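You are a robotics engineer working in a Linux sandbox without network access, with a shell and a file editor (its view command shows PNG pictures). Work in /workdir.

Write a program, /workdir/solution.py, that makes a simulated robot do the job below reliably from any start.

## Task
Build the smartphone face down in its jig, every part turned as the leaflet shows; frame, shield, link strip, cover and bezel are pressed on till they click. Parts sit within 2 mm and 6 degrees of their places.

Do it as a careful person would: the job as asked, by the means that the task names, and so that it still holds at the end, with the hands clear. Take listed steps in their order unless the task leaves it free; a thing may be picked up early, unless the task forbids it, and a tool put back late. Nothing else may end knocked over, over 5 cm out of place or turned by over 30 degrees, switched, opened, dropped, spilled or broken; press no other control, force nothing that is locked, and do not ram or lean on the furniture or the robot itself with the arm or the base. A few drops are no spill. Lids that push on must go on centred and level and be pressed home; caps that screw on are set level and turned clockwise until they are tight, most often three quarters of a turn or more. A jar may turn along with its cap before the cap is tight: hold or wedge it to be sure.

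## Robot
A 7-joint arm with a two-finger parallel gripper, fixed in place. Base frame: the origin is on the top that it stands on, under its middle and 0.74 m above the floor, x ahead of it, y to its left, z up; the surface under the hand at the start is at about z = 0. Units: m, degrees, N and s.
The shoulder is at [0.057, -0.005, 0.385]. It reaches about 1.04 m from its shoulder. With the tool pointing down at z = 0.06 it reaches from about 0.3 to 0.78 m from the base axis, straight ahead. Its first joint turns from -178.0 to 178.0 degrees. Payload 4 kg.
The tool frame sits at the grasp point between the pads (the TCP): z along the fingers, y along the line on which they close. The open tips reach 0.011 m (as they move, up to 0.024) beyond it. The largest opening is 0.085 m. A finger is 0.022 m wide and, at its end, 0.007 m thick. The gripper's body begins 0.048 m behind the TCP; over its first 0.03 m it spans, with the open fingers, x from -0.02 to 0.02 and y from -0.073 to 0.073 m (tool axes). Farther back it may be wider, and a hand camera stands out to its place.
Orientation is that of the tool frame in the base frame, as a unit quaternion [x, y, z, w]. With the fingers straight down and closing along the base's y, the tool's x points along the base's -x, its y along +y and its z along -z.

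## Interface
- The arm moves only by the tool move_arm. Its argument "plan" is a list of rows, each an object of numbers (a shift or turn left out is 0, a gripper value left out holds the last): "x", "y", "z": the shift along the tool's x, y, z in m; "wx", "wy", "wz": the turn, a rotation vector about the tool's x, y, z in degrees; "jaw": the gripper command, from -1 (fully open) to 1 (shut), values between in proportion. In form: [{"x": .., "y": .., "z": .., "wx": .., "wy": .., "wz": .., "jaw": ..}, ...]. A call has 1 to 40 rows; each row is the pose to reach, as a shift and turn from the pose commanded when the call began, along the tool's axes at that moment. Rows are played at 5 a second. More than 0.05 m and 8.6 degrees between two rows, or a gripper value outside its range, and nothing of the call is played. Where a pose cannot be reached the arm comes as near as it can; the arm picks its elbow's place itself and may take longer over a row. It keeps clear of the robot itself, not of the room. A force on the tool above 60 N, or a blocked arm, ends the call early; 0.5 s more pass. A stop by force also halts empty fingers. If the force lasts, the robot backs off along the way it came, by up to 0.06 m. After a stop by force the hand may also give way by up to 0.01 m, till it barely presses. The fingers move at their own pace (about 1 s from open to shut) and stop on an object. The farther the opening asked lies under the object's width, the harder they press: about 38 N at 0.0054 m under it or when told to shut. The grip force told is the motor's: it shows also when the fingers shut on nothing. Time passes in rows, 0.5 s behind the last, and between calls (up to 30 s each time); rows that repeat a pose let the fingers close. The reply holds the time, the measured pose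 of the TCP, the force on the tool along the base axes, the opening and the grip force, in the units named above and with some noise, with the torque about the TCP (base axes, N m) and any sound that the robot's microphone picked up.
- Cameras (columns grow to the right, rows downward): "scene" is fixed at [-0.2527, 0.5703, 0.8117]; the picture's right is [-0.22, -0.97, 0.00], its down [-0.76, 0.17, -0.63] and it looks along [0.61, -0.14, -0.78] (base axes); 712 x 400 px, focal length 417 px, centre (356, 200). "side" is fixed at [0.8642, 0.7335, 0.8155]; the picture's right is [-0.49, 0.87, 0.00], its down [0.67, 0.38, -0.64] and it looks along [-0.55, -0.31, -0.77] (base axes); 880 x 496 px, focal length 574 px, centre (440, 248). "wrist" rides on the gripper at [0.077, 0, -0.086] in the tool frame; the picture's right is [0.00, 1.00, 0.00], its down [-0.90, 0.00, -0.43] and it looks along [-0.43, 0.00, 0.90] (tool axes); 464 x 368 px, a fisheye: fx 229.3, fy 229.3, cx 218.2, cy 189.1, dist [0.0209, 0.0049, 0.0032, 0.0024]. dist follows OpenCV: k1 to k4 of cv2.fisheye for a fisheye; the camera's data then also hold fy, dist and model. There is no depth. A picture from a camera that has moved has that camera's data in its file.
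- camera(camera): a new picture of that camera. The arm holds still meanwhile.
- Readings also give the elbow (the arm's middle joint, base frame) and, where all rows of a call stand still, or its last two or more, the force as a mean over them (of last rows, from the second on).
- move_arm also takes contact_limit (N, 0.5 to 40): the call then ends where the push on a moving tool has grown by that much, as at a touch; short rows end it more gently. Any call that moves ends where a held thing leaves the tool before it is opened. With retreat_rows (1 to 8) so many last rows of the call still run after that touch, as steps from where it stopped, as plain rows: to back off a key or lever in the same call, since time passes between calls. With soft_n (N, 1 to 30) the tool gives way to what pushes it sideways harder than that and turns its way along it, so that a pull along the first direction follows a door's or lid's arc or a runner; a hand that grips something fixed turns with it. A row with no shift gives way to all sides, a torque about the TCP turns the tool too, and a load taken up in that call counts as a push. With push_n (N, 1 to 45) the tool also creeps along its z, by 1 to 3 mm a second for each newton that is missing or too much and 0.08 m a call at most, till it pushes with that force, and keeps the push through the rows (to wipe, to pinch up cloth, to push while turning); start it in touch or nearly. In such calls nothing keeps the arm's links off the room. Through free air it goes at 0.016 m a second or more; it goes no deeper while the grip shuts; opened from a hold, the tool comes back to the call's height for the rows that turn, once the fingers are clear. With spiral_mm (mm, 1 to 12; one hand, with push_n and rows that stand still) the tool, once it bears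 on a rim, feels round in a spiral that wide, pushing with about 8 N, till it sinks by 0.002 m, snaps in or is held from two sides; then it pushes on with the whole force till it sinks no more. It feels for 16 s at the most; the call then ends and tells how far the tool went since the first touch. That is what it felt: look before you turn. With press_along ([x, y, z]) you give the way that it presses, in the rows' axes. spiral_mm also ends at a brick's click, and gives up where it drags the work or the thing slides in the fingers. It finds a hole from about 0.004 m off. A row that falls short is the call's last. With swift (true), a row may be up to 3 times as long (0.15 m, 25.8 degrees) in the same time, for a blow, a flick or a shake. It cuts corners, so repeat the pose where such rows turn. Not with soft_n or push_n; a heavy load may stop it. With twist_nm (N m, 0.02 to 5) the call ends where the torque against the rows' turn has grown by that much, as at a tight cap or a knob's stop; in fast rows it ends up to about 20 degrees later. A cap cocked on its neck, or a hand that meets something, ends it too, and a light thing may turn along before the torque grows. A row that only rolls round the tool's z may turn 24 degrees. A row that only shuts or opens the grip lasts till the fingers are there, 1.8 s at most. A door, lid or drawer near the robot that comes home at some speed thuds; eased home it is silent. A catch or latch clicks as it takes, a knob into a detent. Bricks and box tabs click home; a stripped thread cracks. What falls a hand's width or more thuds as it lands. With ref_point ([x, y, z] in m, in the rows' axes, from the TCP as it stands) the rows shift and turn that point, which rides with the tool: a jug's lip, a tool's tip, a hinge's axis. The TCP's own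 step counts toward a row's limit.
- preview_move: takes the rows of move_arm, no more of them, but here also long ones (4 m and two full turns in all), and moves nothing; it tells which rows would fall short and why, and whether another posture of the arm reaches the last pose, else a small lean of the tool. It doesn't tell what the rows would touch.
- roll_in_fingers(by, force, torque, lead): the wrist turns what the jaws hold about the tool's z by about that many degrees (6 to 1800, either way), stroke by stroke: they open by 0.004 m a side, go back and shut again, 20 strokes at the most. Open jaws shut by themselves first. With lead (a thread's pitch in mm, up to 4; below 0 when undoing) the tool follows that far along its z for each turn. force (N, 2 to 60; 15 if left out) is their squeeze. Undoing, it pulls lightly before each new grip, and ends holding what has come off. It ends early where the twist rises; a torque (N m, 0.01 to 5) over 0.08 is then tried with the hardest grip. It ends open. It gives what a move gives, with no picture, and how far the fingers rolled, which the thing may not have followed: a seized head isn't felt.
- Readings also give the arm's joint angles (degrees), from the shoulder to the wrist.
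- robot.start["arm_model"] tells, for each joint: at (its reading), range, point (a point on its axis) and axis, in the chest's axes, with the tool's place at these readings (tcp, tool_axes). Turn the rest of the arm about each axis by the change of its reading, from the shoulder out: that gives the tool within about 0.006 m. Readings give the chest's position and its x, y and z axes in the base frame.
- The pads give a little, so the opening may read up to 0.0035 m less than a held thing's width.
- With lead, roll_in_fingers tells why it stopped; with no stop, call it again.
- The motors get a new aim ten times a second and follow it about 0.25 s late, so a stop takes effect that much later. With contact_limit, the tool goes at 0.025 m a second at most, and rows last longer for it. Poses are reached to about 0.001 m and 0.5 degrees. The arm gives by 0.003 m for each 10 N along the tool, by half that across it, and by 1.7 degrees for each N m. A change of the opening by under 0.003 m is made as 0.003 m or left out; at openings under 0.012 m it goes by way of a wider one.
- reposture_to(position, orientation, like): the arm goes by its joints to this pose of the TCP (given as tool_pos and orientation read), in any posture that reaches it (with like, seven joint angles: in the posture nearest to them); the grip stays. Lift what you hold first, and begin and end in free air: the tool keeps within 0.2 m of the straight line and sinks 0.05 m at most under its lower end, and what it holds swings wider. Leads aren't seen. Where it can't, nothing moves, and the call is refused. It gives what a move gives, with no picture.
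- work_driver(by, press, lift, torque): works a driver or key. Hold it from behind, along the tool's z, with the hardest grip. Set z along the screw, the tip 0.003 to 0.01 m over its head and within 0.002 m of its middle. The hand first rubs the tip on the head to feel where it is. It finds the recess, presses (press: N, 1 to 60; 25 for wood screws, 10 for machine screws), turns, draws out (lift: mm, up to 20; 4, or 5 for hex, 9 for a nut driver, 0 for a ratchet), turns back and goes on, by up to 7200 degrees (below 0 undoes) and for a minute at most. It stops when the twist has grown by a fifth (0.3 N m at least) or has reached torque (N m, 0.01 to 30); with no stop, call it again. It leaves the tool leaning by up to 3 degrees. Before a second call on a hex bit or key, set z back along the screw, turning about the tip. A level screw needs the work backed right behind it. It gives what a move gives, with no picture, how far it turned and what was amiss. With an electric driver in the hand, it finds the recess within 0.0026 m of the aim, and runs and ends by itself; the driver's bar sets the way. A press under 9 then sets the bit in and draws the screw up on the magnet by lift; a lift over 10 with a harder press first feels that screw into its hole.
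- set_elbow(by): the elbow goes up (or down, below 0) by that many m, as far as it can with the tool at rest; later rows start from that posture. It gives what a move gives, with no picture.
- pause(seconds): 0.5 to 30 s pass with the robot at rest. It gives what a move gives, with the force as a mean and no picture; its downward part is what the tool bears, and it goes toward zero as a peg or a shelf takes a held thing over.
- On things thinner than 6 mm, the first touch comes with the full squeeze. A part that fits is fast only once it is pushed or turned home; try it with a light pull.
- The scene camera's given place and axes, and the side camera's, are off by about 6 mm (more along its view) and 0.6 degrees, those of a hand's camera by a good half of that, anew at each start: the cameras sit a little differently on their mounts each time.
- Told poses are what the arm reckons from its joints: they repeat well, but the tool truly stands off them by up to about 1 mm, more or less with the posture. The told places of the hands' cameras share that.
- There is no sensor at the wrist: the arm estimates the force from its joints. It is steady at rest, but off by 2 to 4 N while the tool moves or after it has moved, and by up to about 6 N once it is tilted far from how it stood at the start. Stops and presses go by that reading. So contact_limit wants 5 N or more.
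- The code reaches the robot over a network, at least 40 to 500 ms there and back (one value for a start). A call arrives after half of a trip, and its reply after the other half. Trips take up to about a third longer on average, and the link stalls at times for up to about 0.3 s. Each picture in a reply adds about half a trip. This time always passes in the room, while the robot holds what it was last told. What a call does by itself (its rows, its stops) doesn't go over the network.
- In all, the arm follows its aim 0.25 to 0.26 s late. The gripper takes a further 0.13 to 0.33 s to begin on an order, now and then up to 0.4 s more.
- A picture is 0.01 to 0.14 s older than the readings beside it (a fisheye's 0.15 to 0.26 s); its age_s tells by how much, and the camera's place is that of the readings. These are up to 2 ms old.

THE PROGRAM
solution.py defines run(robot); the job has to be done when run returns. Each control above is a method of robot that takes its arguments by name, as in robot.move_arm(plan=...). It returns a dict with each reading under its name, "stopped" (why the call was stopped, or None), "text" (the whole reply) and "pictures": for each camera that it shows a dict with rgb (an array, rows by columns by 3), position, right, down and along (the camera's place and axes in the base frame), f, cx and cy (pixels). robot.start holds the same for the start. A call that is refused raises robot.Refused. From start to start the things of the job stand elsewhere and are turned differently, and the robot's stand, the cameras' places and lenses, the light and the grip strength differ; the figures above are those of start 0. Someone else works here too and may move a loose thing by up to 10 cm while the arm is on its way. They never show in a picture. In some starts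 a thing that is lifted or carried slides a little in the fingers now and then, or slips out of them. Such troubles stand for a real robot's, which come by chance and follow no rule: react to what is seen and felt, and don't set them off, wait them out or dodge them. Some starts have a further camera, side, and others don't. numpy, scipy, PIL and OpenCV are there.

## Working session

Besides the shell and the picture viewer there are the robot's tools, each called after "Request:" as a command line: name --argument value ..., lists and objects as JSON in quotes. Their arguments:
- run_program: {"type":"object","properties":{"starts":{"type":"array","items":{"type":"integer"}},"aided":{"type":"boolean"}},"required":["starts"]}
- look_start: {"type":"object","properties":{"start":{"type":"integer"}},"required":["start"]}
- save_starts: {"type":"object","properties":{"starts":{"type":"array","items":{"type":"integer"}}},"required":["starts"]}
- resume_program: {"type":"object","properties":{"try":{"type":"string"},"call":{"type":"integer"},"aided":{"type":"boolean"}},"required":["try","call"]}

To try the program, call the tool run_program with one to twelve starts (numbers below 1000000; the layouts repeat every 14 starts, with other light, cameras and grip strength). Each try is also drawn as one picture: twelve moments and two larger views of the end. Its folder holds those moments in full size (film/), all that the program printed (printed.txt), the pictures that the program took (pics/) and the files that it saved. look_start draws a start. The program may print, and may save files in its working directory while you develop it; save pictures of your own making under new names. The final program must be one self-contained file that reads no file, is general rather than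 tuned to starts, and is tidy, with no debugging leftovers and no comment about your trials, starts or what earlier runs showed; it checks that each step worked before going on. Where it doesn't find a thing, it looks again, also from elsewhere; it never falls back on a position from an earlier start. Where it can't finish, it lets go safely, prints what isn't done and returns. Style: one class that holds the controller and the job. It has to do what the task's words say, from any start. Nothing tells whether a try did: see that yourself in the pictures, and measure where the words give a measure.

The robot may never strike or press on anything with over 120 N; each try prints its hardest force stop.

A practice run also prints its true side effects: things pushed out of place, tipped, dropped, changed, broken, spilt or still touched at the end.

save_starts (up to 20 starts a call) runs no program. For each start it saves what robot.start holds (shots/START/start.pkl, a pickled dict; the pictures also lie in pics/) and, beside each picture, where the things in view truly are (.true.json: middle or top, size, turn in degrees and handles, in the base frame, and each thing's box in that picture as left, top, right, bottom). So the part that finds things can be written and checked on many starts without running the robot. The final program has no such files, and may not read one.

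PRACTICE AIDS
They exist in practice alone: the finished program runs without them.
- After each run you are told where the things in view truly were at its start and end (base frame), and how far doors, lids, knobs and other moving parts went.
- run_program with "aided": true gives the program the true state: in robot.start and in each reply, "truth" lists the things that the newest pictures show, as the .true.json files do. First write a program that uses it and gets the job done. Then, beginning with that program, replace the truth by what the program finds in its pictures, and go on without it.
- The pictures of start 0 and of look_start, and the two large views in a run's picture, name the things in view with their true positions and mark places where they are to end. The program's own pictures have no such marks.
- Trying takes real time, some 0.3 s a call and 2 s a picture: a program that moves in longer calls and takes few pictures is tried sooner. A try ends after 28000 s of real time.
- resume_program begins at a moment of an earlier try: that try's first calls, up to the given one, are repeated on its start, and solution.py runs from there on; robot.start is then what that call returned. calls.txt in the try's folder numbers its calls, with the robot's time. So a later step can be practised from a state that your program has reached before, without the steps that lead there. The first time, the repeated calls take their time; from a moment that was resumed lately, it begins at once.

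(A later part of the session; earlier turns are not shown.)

```bash
cd /workdir; cat src/30_arm.py
```

```text
    # ------------------------------------------------------------------ the arm's reach

    def forward(self, joints):
        """The tool's pose at these joint angles, and a point and the axis of each joint."""
        pose, points, axes = np.eye(4), [], []
        for (point, axis, zero), angle in zip(self.chain, joints):
            points.append(self.apply(pose, point))
            axes.append(pose[:3, :3] @ axis)
            step = self.pose(turn=axis * (angle - zero))
            step[:3, 3] = point - step[:3, :3] @ point
            pose = pose @ step
        return pose @ self.chain_end, np.array(points), np.array(axes)

    def wrist_of(self, tool):
        """Where the wrist's middle is, seen from the shoulder."""
        return tool[:3, 3] - .3095 * tool[:3, 2] - self.shoulder

    def postures(self, tool):
        """Joint angles with the elbow up that reach a pose clear of their stops and of the leaflet, best first."""
        wrist = self.wrist_of(tool)
        if not .247 < np.linalg.norm(wrist) < .729:
            return
        bearing, free = np.arctan2(wrist[1], wrist[0]), [0, 1, 3, 4, 5, 6]
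        for swivel in np.array([0, -.3, .3, -.6, -.9]) * (1 if bearing > 0 else -1):
            joints = np.array([bearing, .6, swivel, 1.6, 0, .9, self.yaw_of(tool @ FACE_DOWN) - bearing + np.pi])
            for _ in range(40):
                pose, points, axes = self.forward(joints)
                error = np.r_[tool[:3, 3] - pose[:3, 3], .3 * cv2.Rodrigues(tool[:3, :3] @ pose[:3, :3].T)[0].ravel()]
                if np.linalg.norm(error) < 1e-4:
                    joints = (joints + np.pi) % (2 * np.pi) - np.pi
                    inside = (joints > self.limits[:, 0] + 3 * DEG) & (joints < self.limits[:, 1] - 3 * DEG)
                    if inside.all() and self.leaflet_gap(joints) > .025:
                        yield joints
                    break
                jacobian = np.c_[np.cross(axes, pose[:3, 3] - points), .3 * axes].T[:, free]
                step = jacobian.T @ np.linalg.solve(jacobian @ jacobian.T + 1e-5 * np.eye(6), error)
                joints[free] += step * min(1, .4 / abs(step).max())
                joints[3] = max(joints[3], .05)

    def reaches(self, tool):
        """Whether the arm can take up a pose. Near the base, the robot is asked whether it would meet itself."""
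        if next(self.postures(tool), None) is None:
            return False
        if np.linalg.norm(tool[:2, 3]) > .42:
            return True
        try:
            verdict = self.robot.preview_move(plan=self.rows_to([tool]))['text']
        except self.robot.Refused:
            return False
        return 'every row is in reach' in verdict or 'another posture' in verdict

    def leaflet_gap(self, joints):
        """How far the forearm, the hand and its camera stay from the leaflet."""
        if self.leaflet is None:
            return 1.0
        tool, points, _ = self.forward(joints)
        wrist = self.wrist_of(tool) + self.shoulder
        balls = np.r_[np.linspace(points[3], wrist, 5), np.linspace(wrist, self.apply(tool, np.array([0, 0, -.02])), 6),
                      [self.apply(tool, CAMERA)]]
        beyond = abs(self.apply(np.linalg.inv(self.leaflet), balls)) - LEAFLET
        return (np.linalg.norm(np.maximum(beyond, 0), axis=1) - np.r_[[.05] * 5, [.06] * 6, .03]).min()

    def hand_points(self, width):
        """The corners of the hand and of its camera, along the tool's axes."""
        _, middles, halves = self.hand_boxes(None, width)
        corners = np.array(list(itertools.product((-1, 1), repeat=3)))
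        return np.r_[(middles[:, None] + halves[:, None] * corners).reshape(-1, 3), CAMERA + .022 * corners]

    def load_points(self, tool):
        """The corners of the hand and of what it holds."""
        points = self.hand_points(self.width)
        if self.held:
            corners = np.array(list(itertools.product((-.5, .5), (-.5, .5), (0, 1)))) * self.models[self.held]['size']
            points = np.r_[points, self.apply(self.grip, corners)]
        return self.apply(tool, points)

    def lowest(self, tool):
        return self.load_points(tool)[:, 2].min() - self.table

    def lifted(self, tool):
        """The pose, raised as far as it takes to pass over all that lies on the table."""
        return self.shifted(tool, (0, 0, max(0, CRUISE - self.lowest(tool))))

    # ------------------------------------------------------------------ moving

    def note(self, reply):
        self.tool = self.pose(reply['tool_pos'], Rotation.from_quat(reply['orientation']).as_rotvec())
        self.joints = np.radians(reply['joint angles'])
        self.width, self.force = reply['width'], np.array(reply.get('mean force', reply['force']))
        self.reply = reply
        if self.held:
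            self.place(self.held, self.tool @ self.grip)

    def command(self, control, **arguments):
        """Uses one of the robot's controls and keeps the readings that come back."""
        try:
            self.note(getattr(self.robot, control)(**arguments))
        except self.robot.Refused as refusal:
            raise OutOfReach(f'{control} was refused: {refusal}') from None
        self.snaps += self.reply['text'].count('snap')
        if self.reply['stopped']:
            self.aim = self.tool
        if self.held and ('left the tool' in (self.reply['stopped'] or '') or self.width < self.held_width - 1.2 * MM):
            name, self.held = self.held, None
            self.place(name, self.level(self.shifted(self.poses[name], (0, 0, self.table + .008 - self.poses[name][2, 3]))))
            raise Trouble(f'the {name} slipped out of the fingers')

    def rows_to(self, poses):
        return [dict(zip(('x', 'y', 'z', 'wx', 'wy', 'wz'), np.r_[shift, turn / DEG].tolist()))
                for shift, turn in (self.gap(self.aim, pose) for pose in poses)]

    def follow(self, poses, **options):
        """Moves the tool through poses, one for each row, and keeps track of the pose that the arm is aiming at."""
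        self.command('move_arm', plan=self.rows_to(poses), **options)
        if not self.reply['stopped']:
            self.aim = poses[-1]
            if np.linalg.norm(self.gap(self.tool, self.aim)[0]) > .008 + .0006 * np.linalg.norm(self.force):
                self.aim = self.tool

    def glide(self, target, step=.025, rest=0, **options):
        """Moves the tool in a straight line, by a step for each row, and lets it rest there for some rows."""
        shift, turn = self.gap(self.aim, target)
        count = min(40 - rest, int(max(np.linalg.norm(shift) / step, np.linalg.norm(turn) / (7 * DEG))) + 1)
        shares = np.minimum(np.arange(1, count + rest + 1) / count, 1)
        self.follow([self.aim @ self.pose(shift * share, turn * share) for share in shares], **options)

    def settle(self, target, tolerance=.3 * MM, tries=3):
        """Corrects the aim till the readings agree with the target."""
        for _ in range(tries):
            shift, turn = self.gap(self.tool, target)
            if np.linalg.norm(shift) < tolerance and np.linalg.norm(turn) < .4 * DEG:
                return
            self.glide(self.aim @ self.pose(.8 * shift, .8 * turn), rest=3)

    def swing(self, target, splits=3):
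        """Goes to a pose by the joints, in several hops where one would sag or graze the leaflet."""
        for goal in itertools.islice(self.postures(target), 3):
            path = np.linspace(self.joints, goal, 9)[1:-1]
            points = np.vstack([self.load_points(self.forward(joints)[0]) for joints in path])
            sags = points[:, 2].min() < self.table + .032 or self.headroom(points, self.held).min() < .005
            grazes = min(self.leaflet_gap(joints) for joints in path) < .015
            if splits and (sags or grazes):
                middle = self.lifted(self.forward(path[3])[0])
                if grazes:
                    middle = self.shifted(middle, .08 * self.leaflet[:3, 2])
                for spread in (0, .2, .4):
                    stop = self.shifted(middle, spread * middle[:3, 3] * (1, 1, 0))
                    if self.reaches(stop):
                        self.swing(stop, splits - 1)
                        return self.swing(target, splits - 1)
            try:
                self.command('reposture_to', position=target[:3, 3].tolist(), like=np.degrees(goal).tolist(),
                             orientation=Rotation.from_matrix(target[:3, :3]).as_quat().tolist())
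            except OutOfReach:
                continue
            if self.reply['stopped'] or np.linalg.norm(self.gap(self.tool, target)[0]) > 5 * MM:
                self.aim = self.tool
                raise Trouble(f'the arm did not arrive: {self.reply["stopped"]}')
            self.aim = target
            return
        raise OutOfReach('the arm finds no way there')

    def rise(self):
        """Goes straight up to cruising height."""
        if self.lowest(self.tool) < CRUISE - 3 * MM:
            self.glide(self.lifted(self.aim), step=.01)

    def travel(self, target):
        """Goes to cruising height over a pose, by a higher way where there is no low one."""
        self.rise()
        goal = self.lifted(target)
        try:
            self.swing(goal)
        except OutOfReach:
            self.glide(self.shifted(self.aim, (0, 0, max(0, .16 - self.lowest(self.aim)))))
            self.swing(self.shifted(goal, (0, 0, .11)))
            self.glide(goal)
            if np.linalg.norm(self.gap(self.tool, goal)[0]) > 5 * MM:
                raise

    def open_to(self, width):
        self.command('move_arm', plan=[{'jaw': float(np.clip(1 - width / .0425, -1, 1))}])

    # ------------------------------------------------------------------ looking

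    def picture(self):
        """A picture from the hand camera, taken once the arm has come to rest."""
        self.command('pause', seconds=.5)
        picture = self.robot.camera(camera='wrist')['pictures']['wrist']
        return self.view_of(picture, self.hand_boxes(self.tool, self.width))

    def outward(self, point):
        """The axis to turn about so that fingers over a point lean away from the arm's base."""
        way = (point - self.shoulder)[:2]
        return np.array([way[1], -way[0], 0]) / np.linalg.norm(way)

    def spin_of(self, tool):
        """Roughly the last joint's angle at a pose."""
        wrist = self.wrist_of(tool)
        return (self.yaw_of(tool @ FACE_DOWN) - np.arctan2(wrist[1], wrist[0])) % (2 * np.pi) - np.pi

    def look_at(self, point, distance, side=0, spin=None):
        """Takes a picture of a point, from some degrees to one side, with the last joint near an angle."""
        spin = self.joints[6] if spin is None else spin
        sight = CAMERA + distance * self.pose(turn=(side * DEG, 0, 0))[:3, :3] @ SIGHT
        options = []
        for yaw, lean in itertools.product(range(0, 360, 10), (0, 12, 24, 36, 48, -12, -24)):
            tool = self.pose(turn=self.outward(point) * lean * DEG) @ self.pose(turn=(0, 0, yaw * DEG)) @ FACE_DOWN
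            tool = self.lifted(self.shifted(tool, point - self.apply(tool, sight)))
            eye = self.apply(tool, CAMERA) - point
            slant = max(0, np.arccos(eye[2] / np.linalg.norm(eye)) - 28 * DEG)
            options.append((abs(lean) * DEG + 1.5 * slant + .2 * abs(self.spin_of(tool) - spin), tool))
        self.rise()
        for _, tool in sorted(options, key=lambda option: option[0]):
            with contextlib.suppress(OutOfReach):
                if self.reaches(tool):
                    self.swing(tool)
                    return dict(self.picture(), middle=point)
        raise OutOfReach('no place to look from')
```

```bash
cd /workdir; cat src/40_find.py src/50_plan.py
```

```text
    # ------------------------------------------------------------------ getting to know the bench

    def find_jig(self):
        """Finds the jig from afar and confirms it from above."""
        self.glide(self.shifted(self.tool, (0, 0, max(0, .38 - self.tool[2, 3]))))
        for bearing in (None, -50, 0, 50):
            if bearing is not None:
                self.swing(self.pose(self.shoulder + .4 * self.pose(turn=(0, 0, bearing * DEG))[:3, 0]) @ FACE_DOWN)
            found = [guess for view in self.fixed_views() + [self.picture()]
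                     for guess in self.candidates('jig', view, (.35, 0), .6, PAD[2], 2)]
            for _, guess in sorted(found, key=lambda guess: -guess[0])[:2]:
                with contextlib.suppress(OutOfReach):
                    view = self.look_at(guess[:3, 3], .47)
                    pose, share = self.sight_jig(view, guess)
                    if share > .4 and self.colour_score('jig', pose, [view]) > .35:
                        return pose
        raise Trouble('the jig is nowhere to be seen')

    def sight_jig(self, view, guess):
        pose = self.candidates('jig', view, guess[:3, 3], .13, PAD[2], 1)[0][1]
        return self.fit('jig', pose, [view], (20, 20, 10, 2, 2, 10), (10, 8, 6, 4, 3, 2))

    def calibrate(self, jig):
        """Learns from the jig how the hand camera truly sits and how it shows colours."""
        views, sightings = [], []
        first = 2.3 if self.joints[6] > 0 else -2.3
        for distance, side, share in ((.25, 0, 1), (.14, 15, 1), (.14, -15, .33), (.25, 0, -.33), (.14, 15, -.33), (.14, -15, -1)):
            views.append(self.look_at(self.apply(jig, PAD), distance, side, first * share))
            jig = self.level(self.sight_jig(views[-1], jig)[0])
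            sightings.append(jig[:3, 3].copy())
        rows = [np.c_[np.eye(3), -self.eye_of(view)[:3, :3]] for view in views] + [np.eye(6)[2], .05 * np.eye(6)[3:]]
        solution = np.linalg.lstsq(np.vstack(rows), np.concatenate(sightings + [np.zeros(4)]), rcond=None)[0]
        jig[:3, 3], self.mount = solution[:3], self.mount @ self.pose(solution[3:])
        jig, _ = self.fit('jig', jig, views, (5, 5, 1, .3, .3, 3), (6, 5, 4, 3, 2), calibrate=True)
        jig[2, 3] = self.feel_height(self.apply(jig, PAD)) - PAD[2]
        jig, share = self.fit('jig', self.level(jig), views, (5, 5, .005, .3, .3, 3), (5, 4, 3, 2, 2), calibrate=True)
        if share < .55:
            raise Trouble('the views of the jig do not agree')
        margin = np.stack(np.meshgrid((-.042, .042), np.linspace(-.06, .06, 30), .0135), -1).reshape(-1, 3)
        slate = np.median(np.vstack([self.colours_at(view, self.apply(jig, margin)) for view in views]), 0)
        self.balance = self.balance * np.float32(COLOURS['slate'][0] / slate * np.sqrt(slate.mean() / 85))
        label = np.stack(np.meshgrid(np.linspace(-.03, .03, 40), np.linspace(-.079, -.071, 8), .0135), -1).reshape(-1, 3)
        self.poses['jig'] = max((self.level(jig) @ self.pose(turn=(0, 0, turn)) for turn in (0, np.pi)), key=lambda end: sum(
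            self.colours_at(view, self.apply(end, label)).mean(1).std() for view in views[::3]))
        self.table = jig[2, 3]

    def colours_at(self, view, points):
        return self.sample(view, self.project(view, points)[0][None])[0]

    def feel_height(self, point):
        """The height at which the shut fingers touch a surface that is seen at a point."""
        self.open_to(0)
        tool = self.pose(point + (0, 0, self.tip_reach(0)), (0, 0, self.yaw_of(self.tool @ FACE_DOWN))) @ FACE_DOWN
        self.travel(tool)
        self.glide(self.shifted(tool, (0, 0, .008)), step=.008)
        self.glide(self.shifted(tool, (0, 0, -.012)), step=.6 * MM, contact_limit=6)
        touched = self.reply['stopped']
        height = self.tool[2, 3] - self.tip_reach(0)
        self.glide(self.lifted(self.tool), step=.012)
        self.open_to(.085)
        if not touched:
            raise Trouble('the fingers felt nothing where the jig was seen')
        return height

    def fixed_views(self):
        """New pictures from the cameras that stand in the room."""
        return [self.view_of(self.robot.camera(camera=name)['pictures'][name]) for name in self.cameras]

    def survey(self, rows=(-.04,)):
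        """Looks over the bench on both sides of the jig."""
        self.overview = []
        for y, x in itertools.product(rows, (0, -.22, -.44, .22, .44)):
            with contextlib.suppress(OutOfReach):
                self.overview.append(self.look_at(self.apply(self.poses['jig'], np.array([x, y, .01])), .27))

    def overview_of(self, pose, radius=.24):
        return [view for view in self.overview if np.linalg.norm((view['middle'] - pose[:3, 3])[:2]) < radius]

    def find_leaflet(self):
        """Finds the leaflet, which leans back behind the jig, by its pale face and the table round its foot."""
        lean = self.pose(turn=(62 * DEG, 0, 0)) @ self.pose((0, LEAFLET[1], 0))
        face = self.apply(lean, np.stack(np.meshgrid(np.linspace(-.2, .2, 15), (-.14, -.125, -.08), 0), -1).reshape(-1, 3))
        ground = np.array([(x, y, 0) for x in np.linspace(-.2, .2, 15) for y in (-.008, -.02)]
                          + [(a * x, y, 0) for a in (-1, 1) for x in (.22, .235) for y in (0, .01, .02)])
        options = np.array([self.poses['jig'] @ self.pose((x, y, 0), (0, 0, yaw * DEG)) for x, y, yaw in itertools.product(
            np.arange(-.12, .121, .015), np.arange(.11, .3, .01), range(-27, 28, 3))])
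        points = np.einsum('nij,pj->npi', options[:, :3, :3], np.r_[face, ground]) + options[:, None, :3, 3]
        score = 0
        for view in self.fixed_views() + self.overview:
            pixels, seen = self.project(view, points)
            rgb = self.sample(view, pixels)
            paleness = self.likeness(rgb, 'white') - self.likeness(rgb, 'table')
            score = score + (seen * paleness) @ np.r_[np.ones(len(face)), -np.ones(len(ground))]
        self.leaflet = options[np.argmax(score)] @ lean

    def find_trays(self):
        """Finds the two blue trays. The small one is known by the parts on its stands."""
        found = sorted((guess for view in self.overview for guess in self.candidates(
            'large tray', view, view['middle'], .12, .008, 1)), key=lambda guess: -guess[0])
        first = found[0][1]
        second = next((pose for _, pose in found if np.linalg.norm(pose[:3, 3] - first[:3, 3]) > .25), first)
        options = []
        for places in ((first, second), (second, first)):
            for name, pose in zip(TRAYS, places):
                pose[2, 3] = self.table
                self.poses[name] = self.turned_like(name, pose, self.poses['jig'])
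                self.track_tray(name)
            stocked = sum(self.colour_score(name, self.stand_of(name), self.overview_of(self.stand_of(name))) for name in STANDS)
            options.append((stocked, dict(self.poses)))
        self.poses = max(options, key=lambda option: option[0])[1]

    def track_tray(self, name):
        pose = self.poses[name]
        self.poses[name], _ = self.fit(name, pose, self.overview_of(pose, .3), (15, 15, .01, .01, .01, 10), (14, 12, 9, 6, 4, 3, 2))

    # ------------------------------------------------------------------ what lies where

    def rests_on(self, name, base):
        """Whether a thing is the base, or has been fitted onto it directly or through others."""
        return name == base or name in self.fitted and self.rests_on(self.seats[name][0], base)

    def place(self, name, pose):
        """Notes a thing's pose, and moves along what has been fitted onto it."""
        moved = pose @ np.linalg.inv(self.poses[name])
        for other in self.poses:
            if self.rests_on(other, name):
                self.poses[other] = moved @ self.poses[other]

    def seat_of(self, name):
        base, place = self.seats[name]
        return self.poses[base] @ self.pose(np.array(place) * MM)

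    def stand_of(self, name):
        return self.poses['small tray'] @ self.pose(np.r_[STANDS[name][:2], 11] * MM)

    def top_of(self, name, pose):
        return self.apply(pose, np.array([0, 0, self.models[name]['points'][:, 2].mean()]))

    def underside(self, name, pose, margin=0.0):
        """Points all over a part's underside, and as far beyond its edges as the margin says."""
        sides = [np.linspace(-half, half, int(half / .002) + 4) for half in self.models[name]['size'][:2] / 2 + margin]
        return self.apply(pose, np.stack(np.meshgrid(*sides, 0), -1).reshape(-1, 3))

    def turned_like(self, name, pose, reference):
        """Of the turns in which a thing looks the same, the one nearest to a reference."""
        step = 2 * np.pi / SYMMETRY.get(name, 1)
        return pose @ self.pose(turn=(0, 0, step * round((self.yaw_of(reference) - self.yaw_of(pose)) / step)))

    def headroom(self, points, *without):
        """How far points lie above the table and above the things on it, each along its own up."""
        room = points[:, 2] - self.table
        for name, pose in self.poses.items():
            if not any(self.rests_on(name, other) for other in without):
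                local = (points - pose[:3, 3]) @ pose[:3, :3]
                over = (abs(local[:, :2]) < self.models[name]['size'][:2] / 2).all(1)
                if over.any():
                    plates = self.top_plate(self.models[name], local[over, :2])
                    tops = np.append(self.models[name]['shape'][:, 5], -1)[plates]
                    room[over] = np.minimum(room[over], local[over, 2] - tops)
        return room

    def loose(self, *without):
        return [name for name in PARTS if name in self.poses and name not in self.fitted and name not in without]

    def lying_on(self, name):
        """The loose parts that lie on a part."""
        size, back = self.models[name]['size'], np.linalg.inv(self.poses[name])
        points = {other: self.underside(other, back @ self.poses[other], -MM) for other in self.loose(name)}
        return [other for other, local in points.items()
                if ((abs(local[:, :2]) < size[:2] / 2).all(1) & (local[:, 2] > size[2] / 2)).any()]

    def occluders(self, name, pose):
        """The boxes of the parts that may hide some of a thing at a pose."""
        moved = pose @ np.linalg.inv(self.poses.get(name, pose))
        return [self.boxes_of(other, moved @ self.poses[other] if self.rests_on(other, name) else self.poses[other])
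                for other in PARTS if other in self.poses and other not in (name, self.seats.get(name, ('',))[0])]

    # ------------------------------------------------------------------ finding parts

    def guesses(self, name, views):
        """The poses in which wide views may show a part, best first."""
        found = sorted((guess for view in views for guess in self.candidates(
            name, view, view['middle'], .16, self.table + .015, 2)), key=lambda guess: -guess[0])
        tries = [(pose, (8, 8, 5, 8, 8, 10), 0) for _, pose in found[:6]]
        if name in STANDS:
            tries.insert(0, (self.stand_of(name), (4, 4, .2, .2, .2, 2), .5))
        rated = []
        for pose, spread, bonus in tries:
            if all(np.linalg.norm(pose[:2, 3] - other[:2, 3]) > .008 for _, other in rated):
                near = [view for view in views if np.linalg.norm((view['middle'] - pose[:3, 3])[:2]) < .24] or views
                bodies = self.occluders(name, pose)
                pose, share = self.fit(name, pose, near, spread, bodies=bodies)
                rating = share * self.colour_score(name, pose, near, bodies) * (.4 if self.within_other(name, pose) else 1)
                rated.append(((rating + .1 * bonus) * (1 + bonus), pose))
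        return [pose for _, pose in sorted(rated, key=lambda guess: -guess[0])]

    def within_other(self, name, pose):
        """Whether a small part would lie within the outline of another, whose print may look like it."""
        return self.models[name]['size'][:2].max() < .1 and any(
            (abs(self.gap(self.poses[other], pose)[0][:2]) < self.models[other]['size'][:2] / 2).all()
            for other in PARTS if other in self.poses and not self.rests_on(other, name))

    def take_stock(self):
        """Notes where the overview shows each part."""
        for name in sorted(PARTS, key=lambda name: (name == 'cover', -self.models[name]['size'].prod())):
            self.poses[name] = self.turned_like(name, self.guesses(name, self.overview)[0], self.poses['jig'])

    def refine(self, name, starts, views):
        """The best fit to close views from some starting poses: (rating, pose). Lying flat is the likelier way."""
        if name == 'shield':
            starts = list(starts) + [pose @ self.pose(turn=(0, 0, np.pi / 2)) for pose in starts]
        rated = []
        for start in starts:
            bodies = self.occluders(name, start)
            pose, share = self.fit(name, start, views, (8, 8, 8, 20, 20, 12), (10, 8, 6, 4, 3, 2, 2), bodies)
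            rated.append((share * self.colour_score(name, pose, views, bodies), pose))
            if self.tilt_of(pose) < 9 * DEG:
                pose, share = self.fit(name, self.level(pose), views, (2, 2, 2, .05, .05, 3), (3, 2, 2), bodies)
                rated.append((1.05 * share * self.colour_score(name, pose, views, bodies), pose))
        rating, pose = max(rated, key=lambda entry: entry[0])
        return rating, self.turned_like(name, pose, self.poses['jig'])

    def grounded(self, name, pose, views):
        """The pose with its height taken from what the part lies on, where that is near the height that was seen."""
        gap = self.headroom(self.underside(name, pose, -1.5 * MM), name, *self.lying_on(name)).min()
        if abs(gap) > 2 * MM or name in CLICKING and self.distance_to_seat(name, pose) < .005:
            return pose
        return self.fit(name, self.shifted(pose, (0, 0, -gap)), views, (2, 2, .02, .05, .05, 2), (3, 2, 2), self.occluders(name, pose))[0]

    def distance_to_seat(self, name, pose):
        return np.linalg.norm((pose - self.seat_of(name))[:2, 3])

    def inspect(self, name, guess, spin):
        """Looks closely at a place from two sides: (rating, pose, views)."""
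        size = self.models[name]['size']
        point, distance = self.top_of(name, guess), .135 + .2 * max(0, size[:2].max() - .03)
        views = [self.look_at(point, distance, side, spin) for side in (-17, 17)]
        starts = [pose for _, pose in self.candidates(name, views[0], point, .025, point[2], 1)] + [guess]
        return (*self.refine(name, starts, views), views)

    def leads(self, name):
        """Where a part may be: where it was last seen, then near there, then anywhere on the bench."""
        yield self.poses[name]
        print(f'looking for the {name}')
        with contextlib.suppress(OutOfReach):
            yield from self.guesses(name, [self.look_at(self.poses[name][:3, 3], .27, side) for side in (-12, 12)])[:2]
        for rows in ((-.04,), (.06, -.18)):
            self.survey(rows)
            for tray in TRAYS:
                self.track_tray(tray)
            yield from self.guesses(name, self.overview)[:3]

    def locate(self, name):
        """Finds a part precisely, and returns the views that show it."""
        for guess in self.leads(name):
            with contextlib.suppress(OutOfReach):
                rating, pose, views = self.inspect(name, guess, self.likely_spin(name, guess))
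                if rating > .15 and np.linalg.norm((pose - guess)[:2, 3]) > .012:
                    rating, pose, views = self.inspect(name, pose, None)
                self.log('RATING', name, round(rating, 2), fmt(pose))
                if rating > .3:
                    self.place(name, pose)
                    self.place(name, self.grounded(name, pose, views))
                    return views
        raise Trouble(f'the {name} is nowhere to be seen')

    def likely_spin(self, name, pose):
        """The last joint's angle at which the hand is likely to take a part, so that it can look from there."""
        plan = self.distance_to_seat(name, pose) > .005 and self.plan_grip(name, pose, self.seat_of(name))
        return self.spin_of(pose @ plan['hold']) if plan else None

    def track_phone(self, views):
        """Corrects the poses of the jig and of the large parts that show in it. Returns how well the jig was seen."""
        on_top = ('cover',) if 'cover' in self.fitted else ('frame', 'main board') if 'frame' in self.fitted else ('display',)
        shares = []
        for name in ['jig'] + [name for name in on_top if name in self.fitted]:
            slack = 3 if name == 'jig' or self.seats[name][0] == 'battery' else .5
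            pose, share = self.fit(name, self.poses[name], views, (slack, slack, .4 if name == 'jig' else .2, .1, .1, slack),
                                   (6, 4, 3, 2, 2) if slack > 1 else (2, 2, 2), self.occluders(name, self.poses[name]))
            shares.append(share)
            if share > .4:
                self.place(name, self.level(pose))
        return shares[0]

    def find_phone(self):
        """Finds the jig again after it has been moved."""
        view = self.look_at(self.poses['jig'][:3, 3], .35)
        sightings = []
        for name in {'jig', 'display', 'frame', 'cover'} & (self.fitted | {'jig'}):
            for _, pose in self.candidates(name, view, self.poses['jig'][:3, 3], .13, self.top_of(name, self.poses[name])[2], 2):
                pose = self.shifted(pose, (0, 0, self.table - pose[2, 3]))
                pose = min((pose @ self.pose(turn=(0, 0, turn)) for turn in (0, np.pi)),
                           key=lambda end: np.linalg.norm(self.gap(self.poses['jig'], end)[1]))
                sightings.append(self.fit('jig', pose, [view], (20, 20, .1, .1, .1, 10), (10, 8, 6, 4, 3, 2)))
        pose, share = max(sightings, key=lambda sighting: sighting[1])
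        if share > .3:
            self.place('jig', self.level(pose))

    def anchored(self, name, view):
        """The view with its camera's place corrected, so that what a part is set on shows where it is noted."""
        noted, base = dict(self.poses), self.seats[name][0]
        self.track_phone([view])
        moved, self.poses = noted[base] @ np.linalg.inv(self.poses[base]), noted
        return dict(view, mounted=moved @ view['mounted'])

    def misfit(self, name, views):
        """How far a part lies off its seat: sideways (m), in its turn (rad), and upward at its highest corner (m)."""
        self.track_phone(views)
        views = [self.anchored(name, view) for view in views]
        pose = self.poses[name]
        self.place(name, self.fit(name, pose, views, (2, 2, 2, 5, 5, 5), (3, 2, 2), self.occluders(name, pose))[0])
        between = np.linalg.inv(self.seat_of(name)) @ self.poses[name]
        self.log('MISFIT', name, fmt(between), 'rise', round(self.underside(name, between)[:, 2].max() / MM, 2))
        return abs(between[:2, 3]).max(), abs(self.yaw_of(between)), self.underside(name, between)[:, 2].max()

    # ------------------------------------------------------------------ choosing a grip

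    def finger_points(self, width, play, inset=-.3 * MM):
        """Points on the finger tips all the way from holding a width to being play wider, and on the rest of the hand."""
        across = np.arange(-inset, 8 * MM + play / 2, 1.2 * MM)
        reach = self.tip_reach(width + 2 * np.clip(across - 7 * MM, 0, play / 2))
        tips = [(x, side * (width / 2 + y), z) for x in np.linspace(-.0117, .0117, 17) for side in (-1, 1)
                for y, z in zip(across, reach)]
        flanks = [(x, y, z - rise) for x, y, z in tips if abs(x) > .011 for rise in (.003, .007, .012)]
        return np.r_[tips, flanks, self.hand_points(width + play)[8:]]

    def hold_pose(self, width, turn, offset=0.0, pitch=0.0, roll=0.0):
        """The tool's pose on a part, with the lowest corner of its finger tips level with the part's underside."""
        pose = self.pose(turn=(0, 0, turn)) @ self.pose((offset, 0, 0)) @ FACE_DOWN @ self.pose(turn=(roll, 0, 0))
        pose = pose @ self.pose(turn=(0, pitch, 0)) @ self.pose((.009 * np.clip(pitch / .3, -1, 1), 0, -self.tip_reach(width)))
        corners = np.array([(x, y, self.tip_reach(width)) for x in (-.011, .011) for y in (-width / 2, width / 2)])
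        return self.shifted(pose, (0, 0, -self.apply(pose, corners)[:, 2].min()))

    @functools.lru_cache(maxsize=None)
    def ways_to_hold(self, name):
        """The ways to put the fingers round a part, plainest first: (cost, width, pitch, roll, taking pose, setting pose)."""
        width, length = self.models[name]['shape'][0, 2:4]
        ways = []
        for turn in np.arange(4) * np.pi / 2:
            across, along = (length, width) if round(np.cos(turn)) else (width, length)
            if across < .061:
                span = max(6 * MM, .36 * along)
                for share, pitch, roll in itertools.product(np.linspace(-1, 1, 9), range(-50, 51, 10), (0, -4, 4, -9, 9, -15, 15)):
                    holds = [self.hold_pose(across, turn, share * span, pitch * DEG, lean * DEG) for lean in (roll, 0)]
                    cost = share ** 2 * (1 + 10 * span) + abs(pitch) / 15 + abs(roll) / 3
                    ways.append((cost, across, pitch * DEG, roll * DEG, *holds))
        return sorted(ways, key=lambda way: way[0])

    def plan_grip(self, name, pose, seat):
        """The best way to take a part that lies at a pose and to set it on a seat, or None."""
        flank = FLANKS.get(name, MODELS[name][0][5]) * MM
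        best = dict(cost=np.inf)
        for cost, width, pitch, roll, taking, setting in self.ways_to_hold(name):
            if cost >= best['cost']:
                break
            stretches = [np.linalg.norm(self.wrist_of(tool)) for tool in (pose @ taking, seat @ setting)]
            if not .247 < min(stretches) <= max(stretches) < .729:
                continue
            to_take = -self.headroom(self.apply(pose @ taking, self.finger_points(width, PLAY)), name).min()
            to_set = -self.headroom(self.apply(seat @ setting, self.finger_points(width, RELEASE, .5 * MM)), name).min()
            top = flank - BLUNT * np.cos(pitch) - width * abs(np.sin(roll))
            lift = max(to_take / pose[2, 2], min(to_set + .3 * MM, top - 1.2 * MM), top - min(3 * MM, flank + .4 * MM))
            bite, drop = top - lift, max(0, to_set - lift)
            if bite < -.5 * MM or drop > 2.6 * MM:
                continue
            taking, setting = self.shifted(taking, (0, 0, lift)), self.shifted(setting, (0, 0, lift))
            cost += 3 * max(0, 1.2 - bite / MM) + max(0, 2 - bite / MM) + drop / MM + sum(60 * max(0, s - .7) for s in stretches)
            cost += sum(1.5 for other, hold in self.failed_holds if other == name and abs(hold - taking)[:3, :3].max() < .1)
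            if cost < best['cost']:
                tools = [tool for end in (pose @ taking, seat @ setting) for tool in (end, self.lifted(end))]
                joints = [next(self.postures(tool), None) for tool in tools]
                if all(posture is not None for posture in joints):
                    cost += sum(abs(posture[2]) + max(0, abs(posture[6]) - 2.8) for posture in joints) / 2
                    cost += .1 * (abs(joints[0][6] - self.joints[6]) + abs(joints[2][6] - joints[0][6]))
                    if cost < best['cost'] and all(self.reaches(tool) for tool in tools):
                        best = dict(cost=cost, hold=taking, width=width, bite=bite)
        return best if 'hold' in best else None

    def free_spots(self, name):
        """Poses on the trays' stands where a part would lie firmly with nothing near it."""
        stands = [self.poses['large tray'] @ self.pose((x, 0, .011)) for x in (0, .046, .092)]
        stands += [self.stand_of(other) for other in STANDS]
        feet = np.array(list(itertools.product((-1, 1), (-1, 1), (0,)))) * self.models[name]['size'] * (
            (.3, .48, 0) if name == 'cover' else .3)
        spots = [stand @ self.pose(turn=(0, 0, turn)) for stand in stands for turn in np.arange(4) * np.pi / 2]
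        return [spot for spot in spots if abs(self.headroom(self.apply(spot, feet), name)).max() < .5 * MM
                and self.headroom(self.underside(name, spot, 3 * MM), name).min() > -.5 * MM
                and np.linalg.norm((spot - self.poses[name])[:2, 3]) > .01]

    def plan_detour(self, name):
        """The best free spot to move a part to, from which it can go on to its seat: (cost, spot, plan), or None."""
        options = []
        for spot in sorted(self.free_spots(name), key=lambda spot: np.linalg.norm((spot - self.poses[name])[:2, 3]))[:12]:
            plan = self.plan_grip(name, self.poses[name], spot)
            onward = plan and self.plan_grip(name, spot, self.seat_of(name))
            if onward:
                options.append((plan['cost'] + onward['cost'], spot, plan))
        return min(options, key=lambda option: option[0], default=None)

    def awkwardness(self, name, pose):
        """How hard a part would be to pick up at a pose. Where it can't be, the nearer its end is the better."""
        plan = self.plan_grip(name, pose, pose)
        ends = self.apply(pose, np.array([(0, 1, 0), (0, -1, 0)]) * self.models[name]['size'][1])
        return plan['cost'] if plan else 30 + 100 * max(0, np.linalg.norm((ends - self.shoulder)[:, :2], axis=1).min() - .5)

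    def plan_shove(self, name):
        """The pose to slide a part to, so that it becomes easier to pick up, or None."""
        pose = self.poses[name]
        inward = np.cross((0, 0, -1), self.outward(pose[:3, 3]))
        size = self.models[name]['size'][:2].mean()
        sunk = min(0, self.headroom(self.underside(name, pose, -1.5 * MM), name).min())
        options = [(self.awkwardness(name, pose) - .5, None)]
        for distance, bearing, turn in itertools.product(np.array([.1, .25, .4]) * size, range(0, 360, 60), (0, -15, 15, -30, 30)):
            shift = distance * self.pose(turn=(0, 0, bearing * DEG))[:3, :3] @ inward
            path = [self.pose(pose[:3, 3] + share * shift, (0, 0, share * turn * DEG)) @ self.pose(-pose[:3, 3]) @ pose for share in (.5, 1)]
            if all(self.headroom(self.underside(name, stop, -1.5 * MM), name).min() > sunk - MM for stop in path):
                options.append((self.awkwardness(name, path[1]) + distance / size + abs(turn) / 60, path[1]))
        return min(options, key=lambda option: option[0])[1]
```

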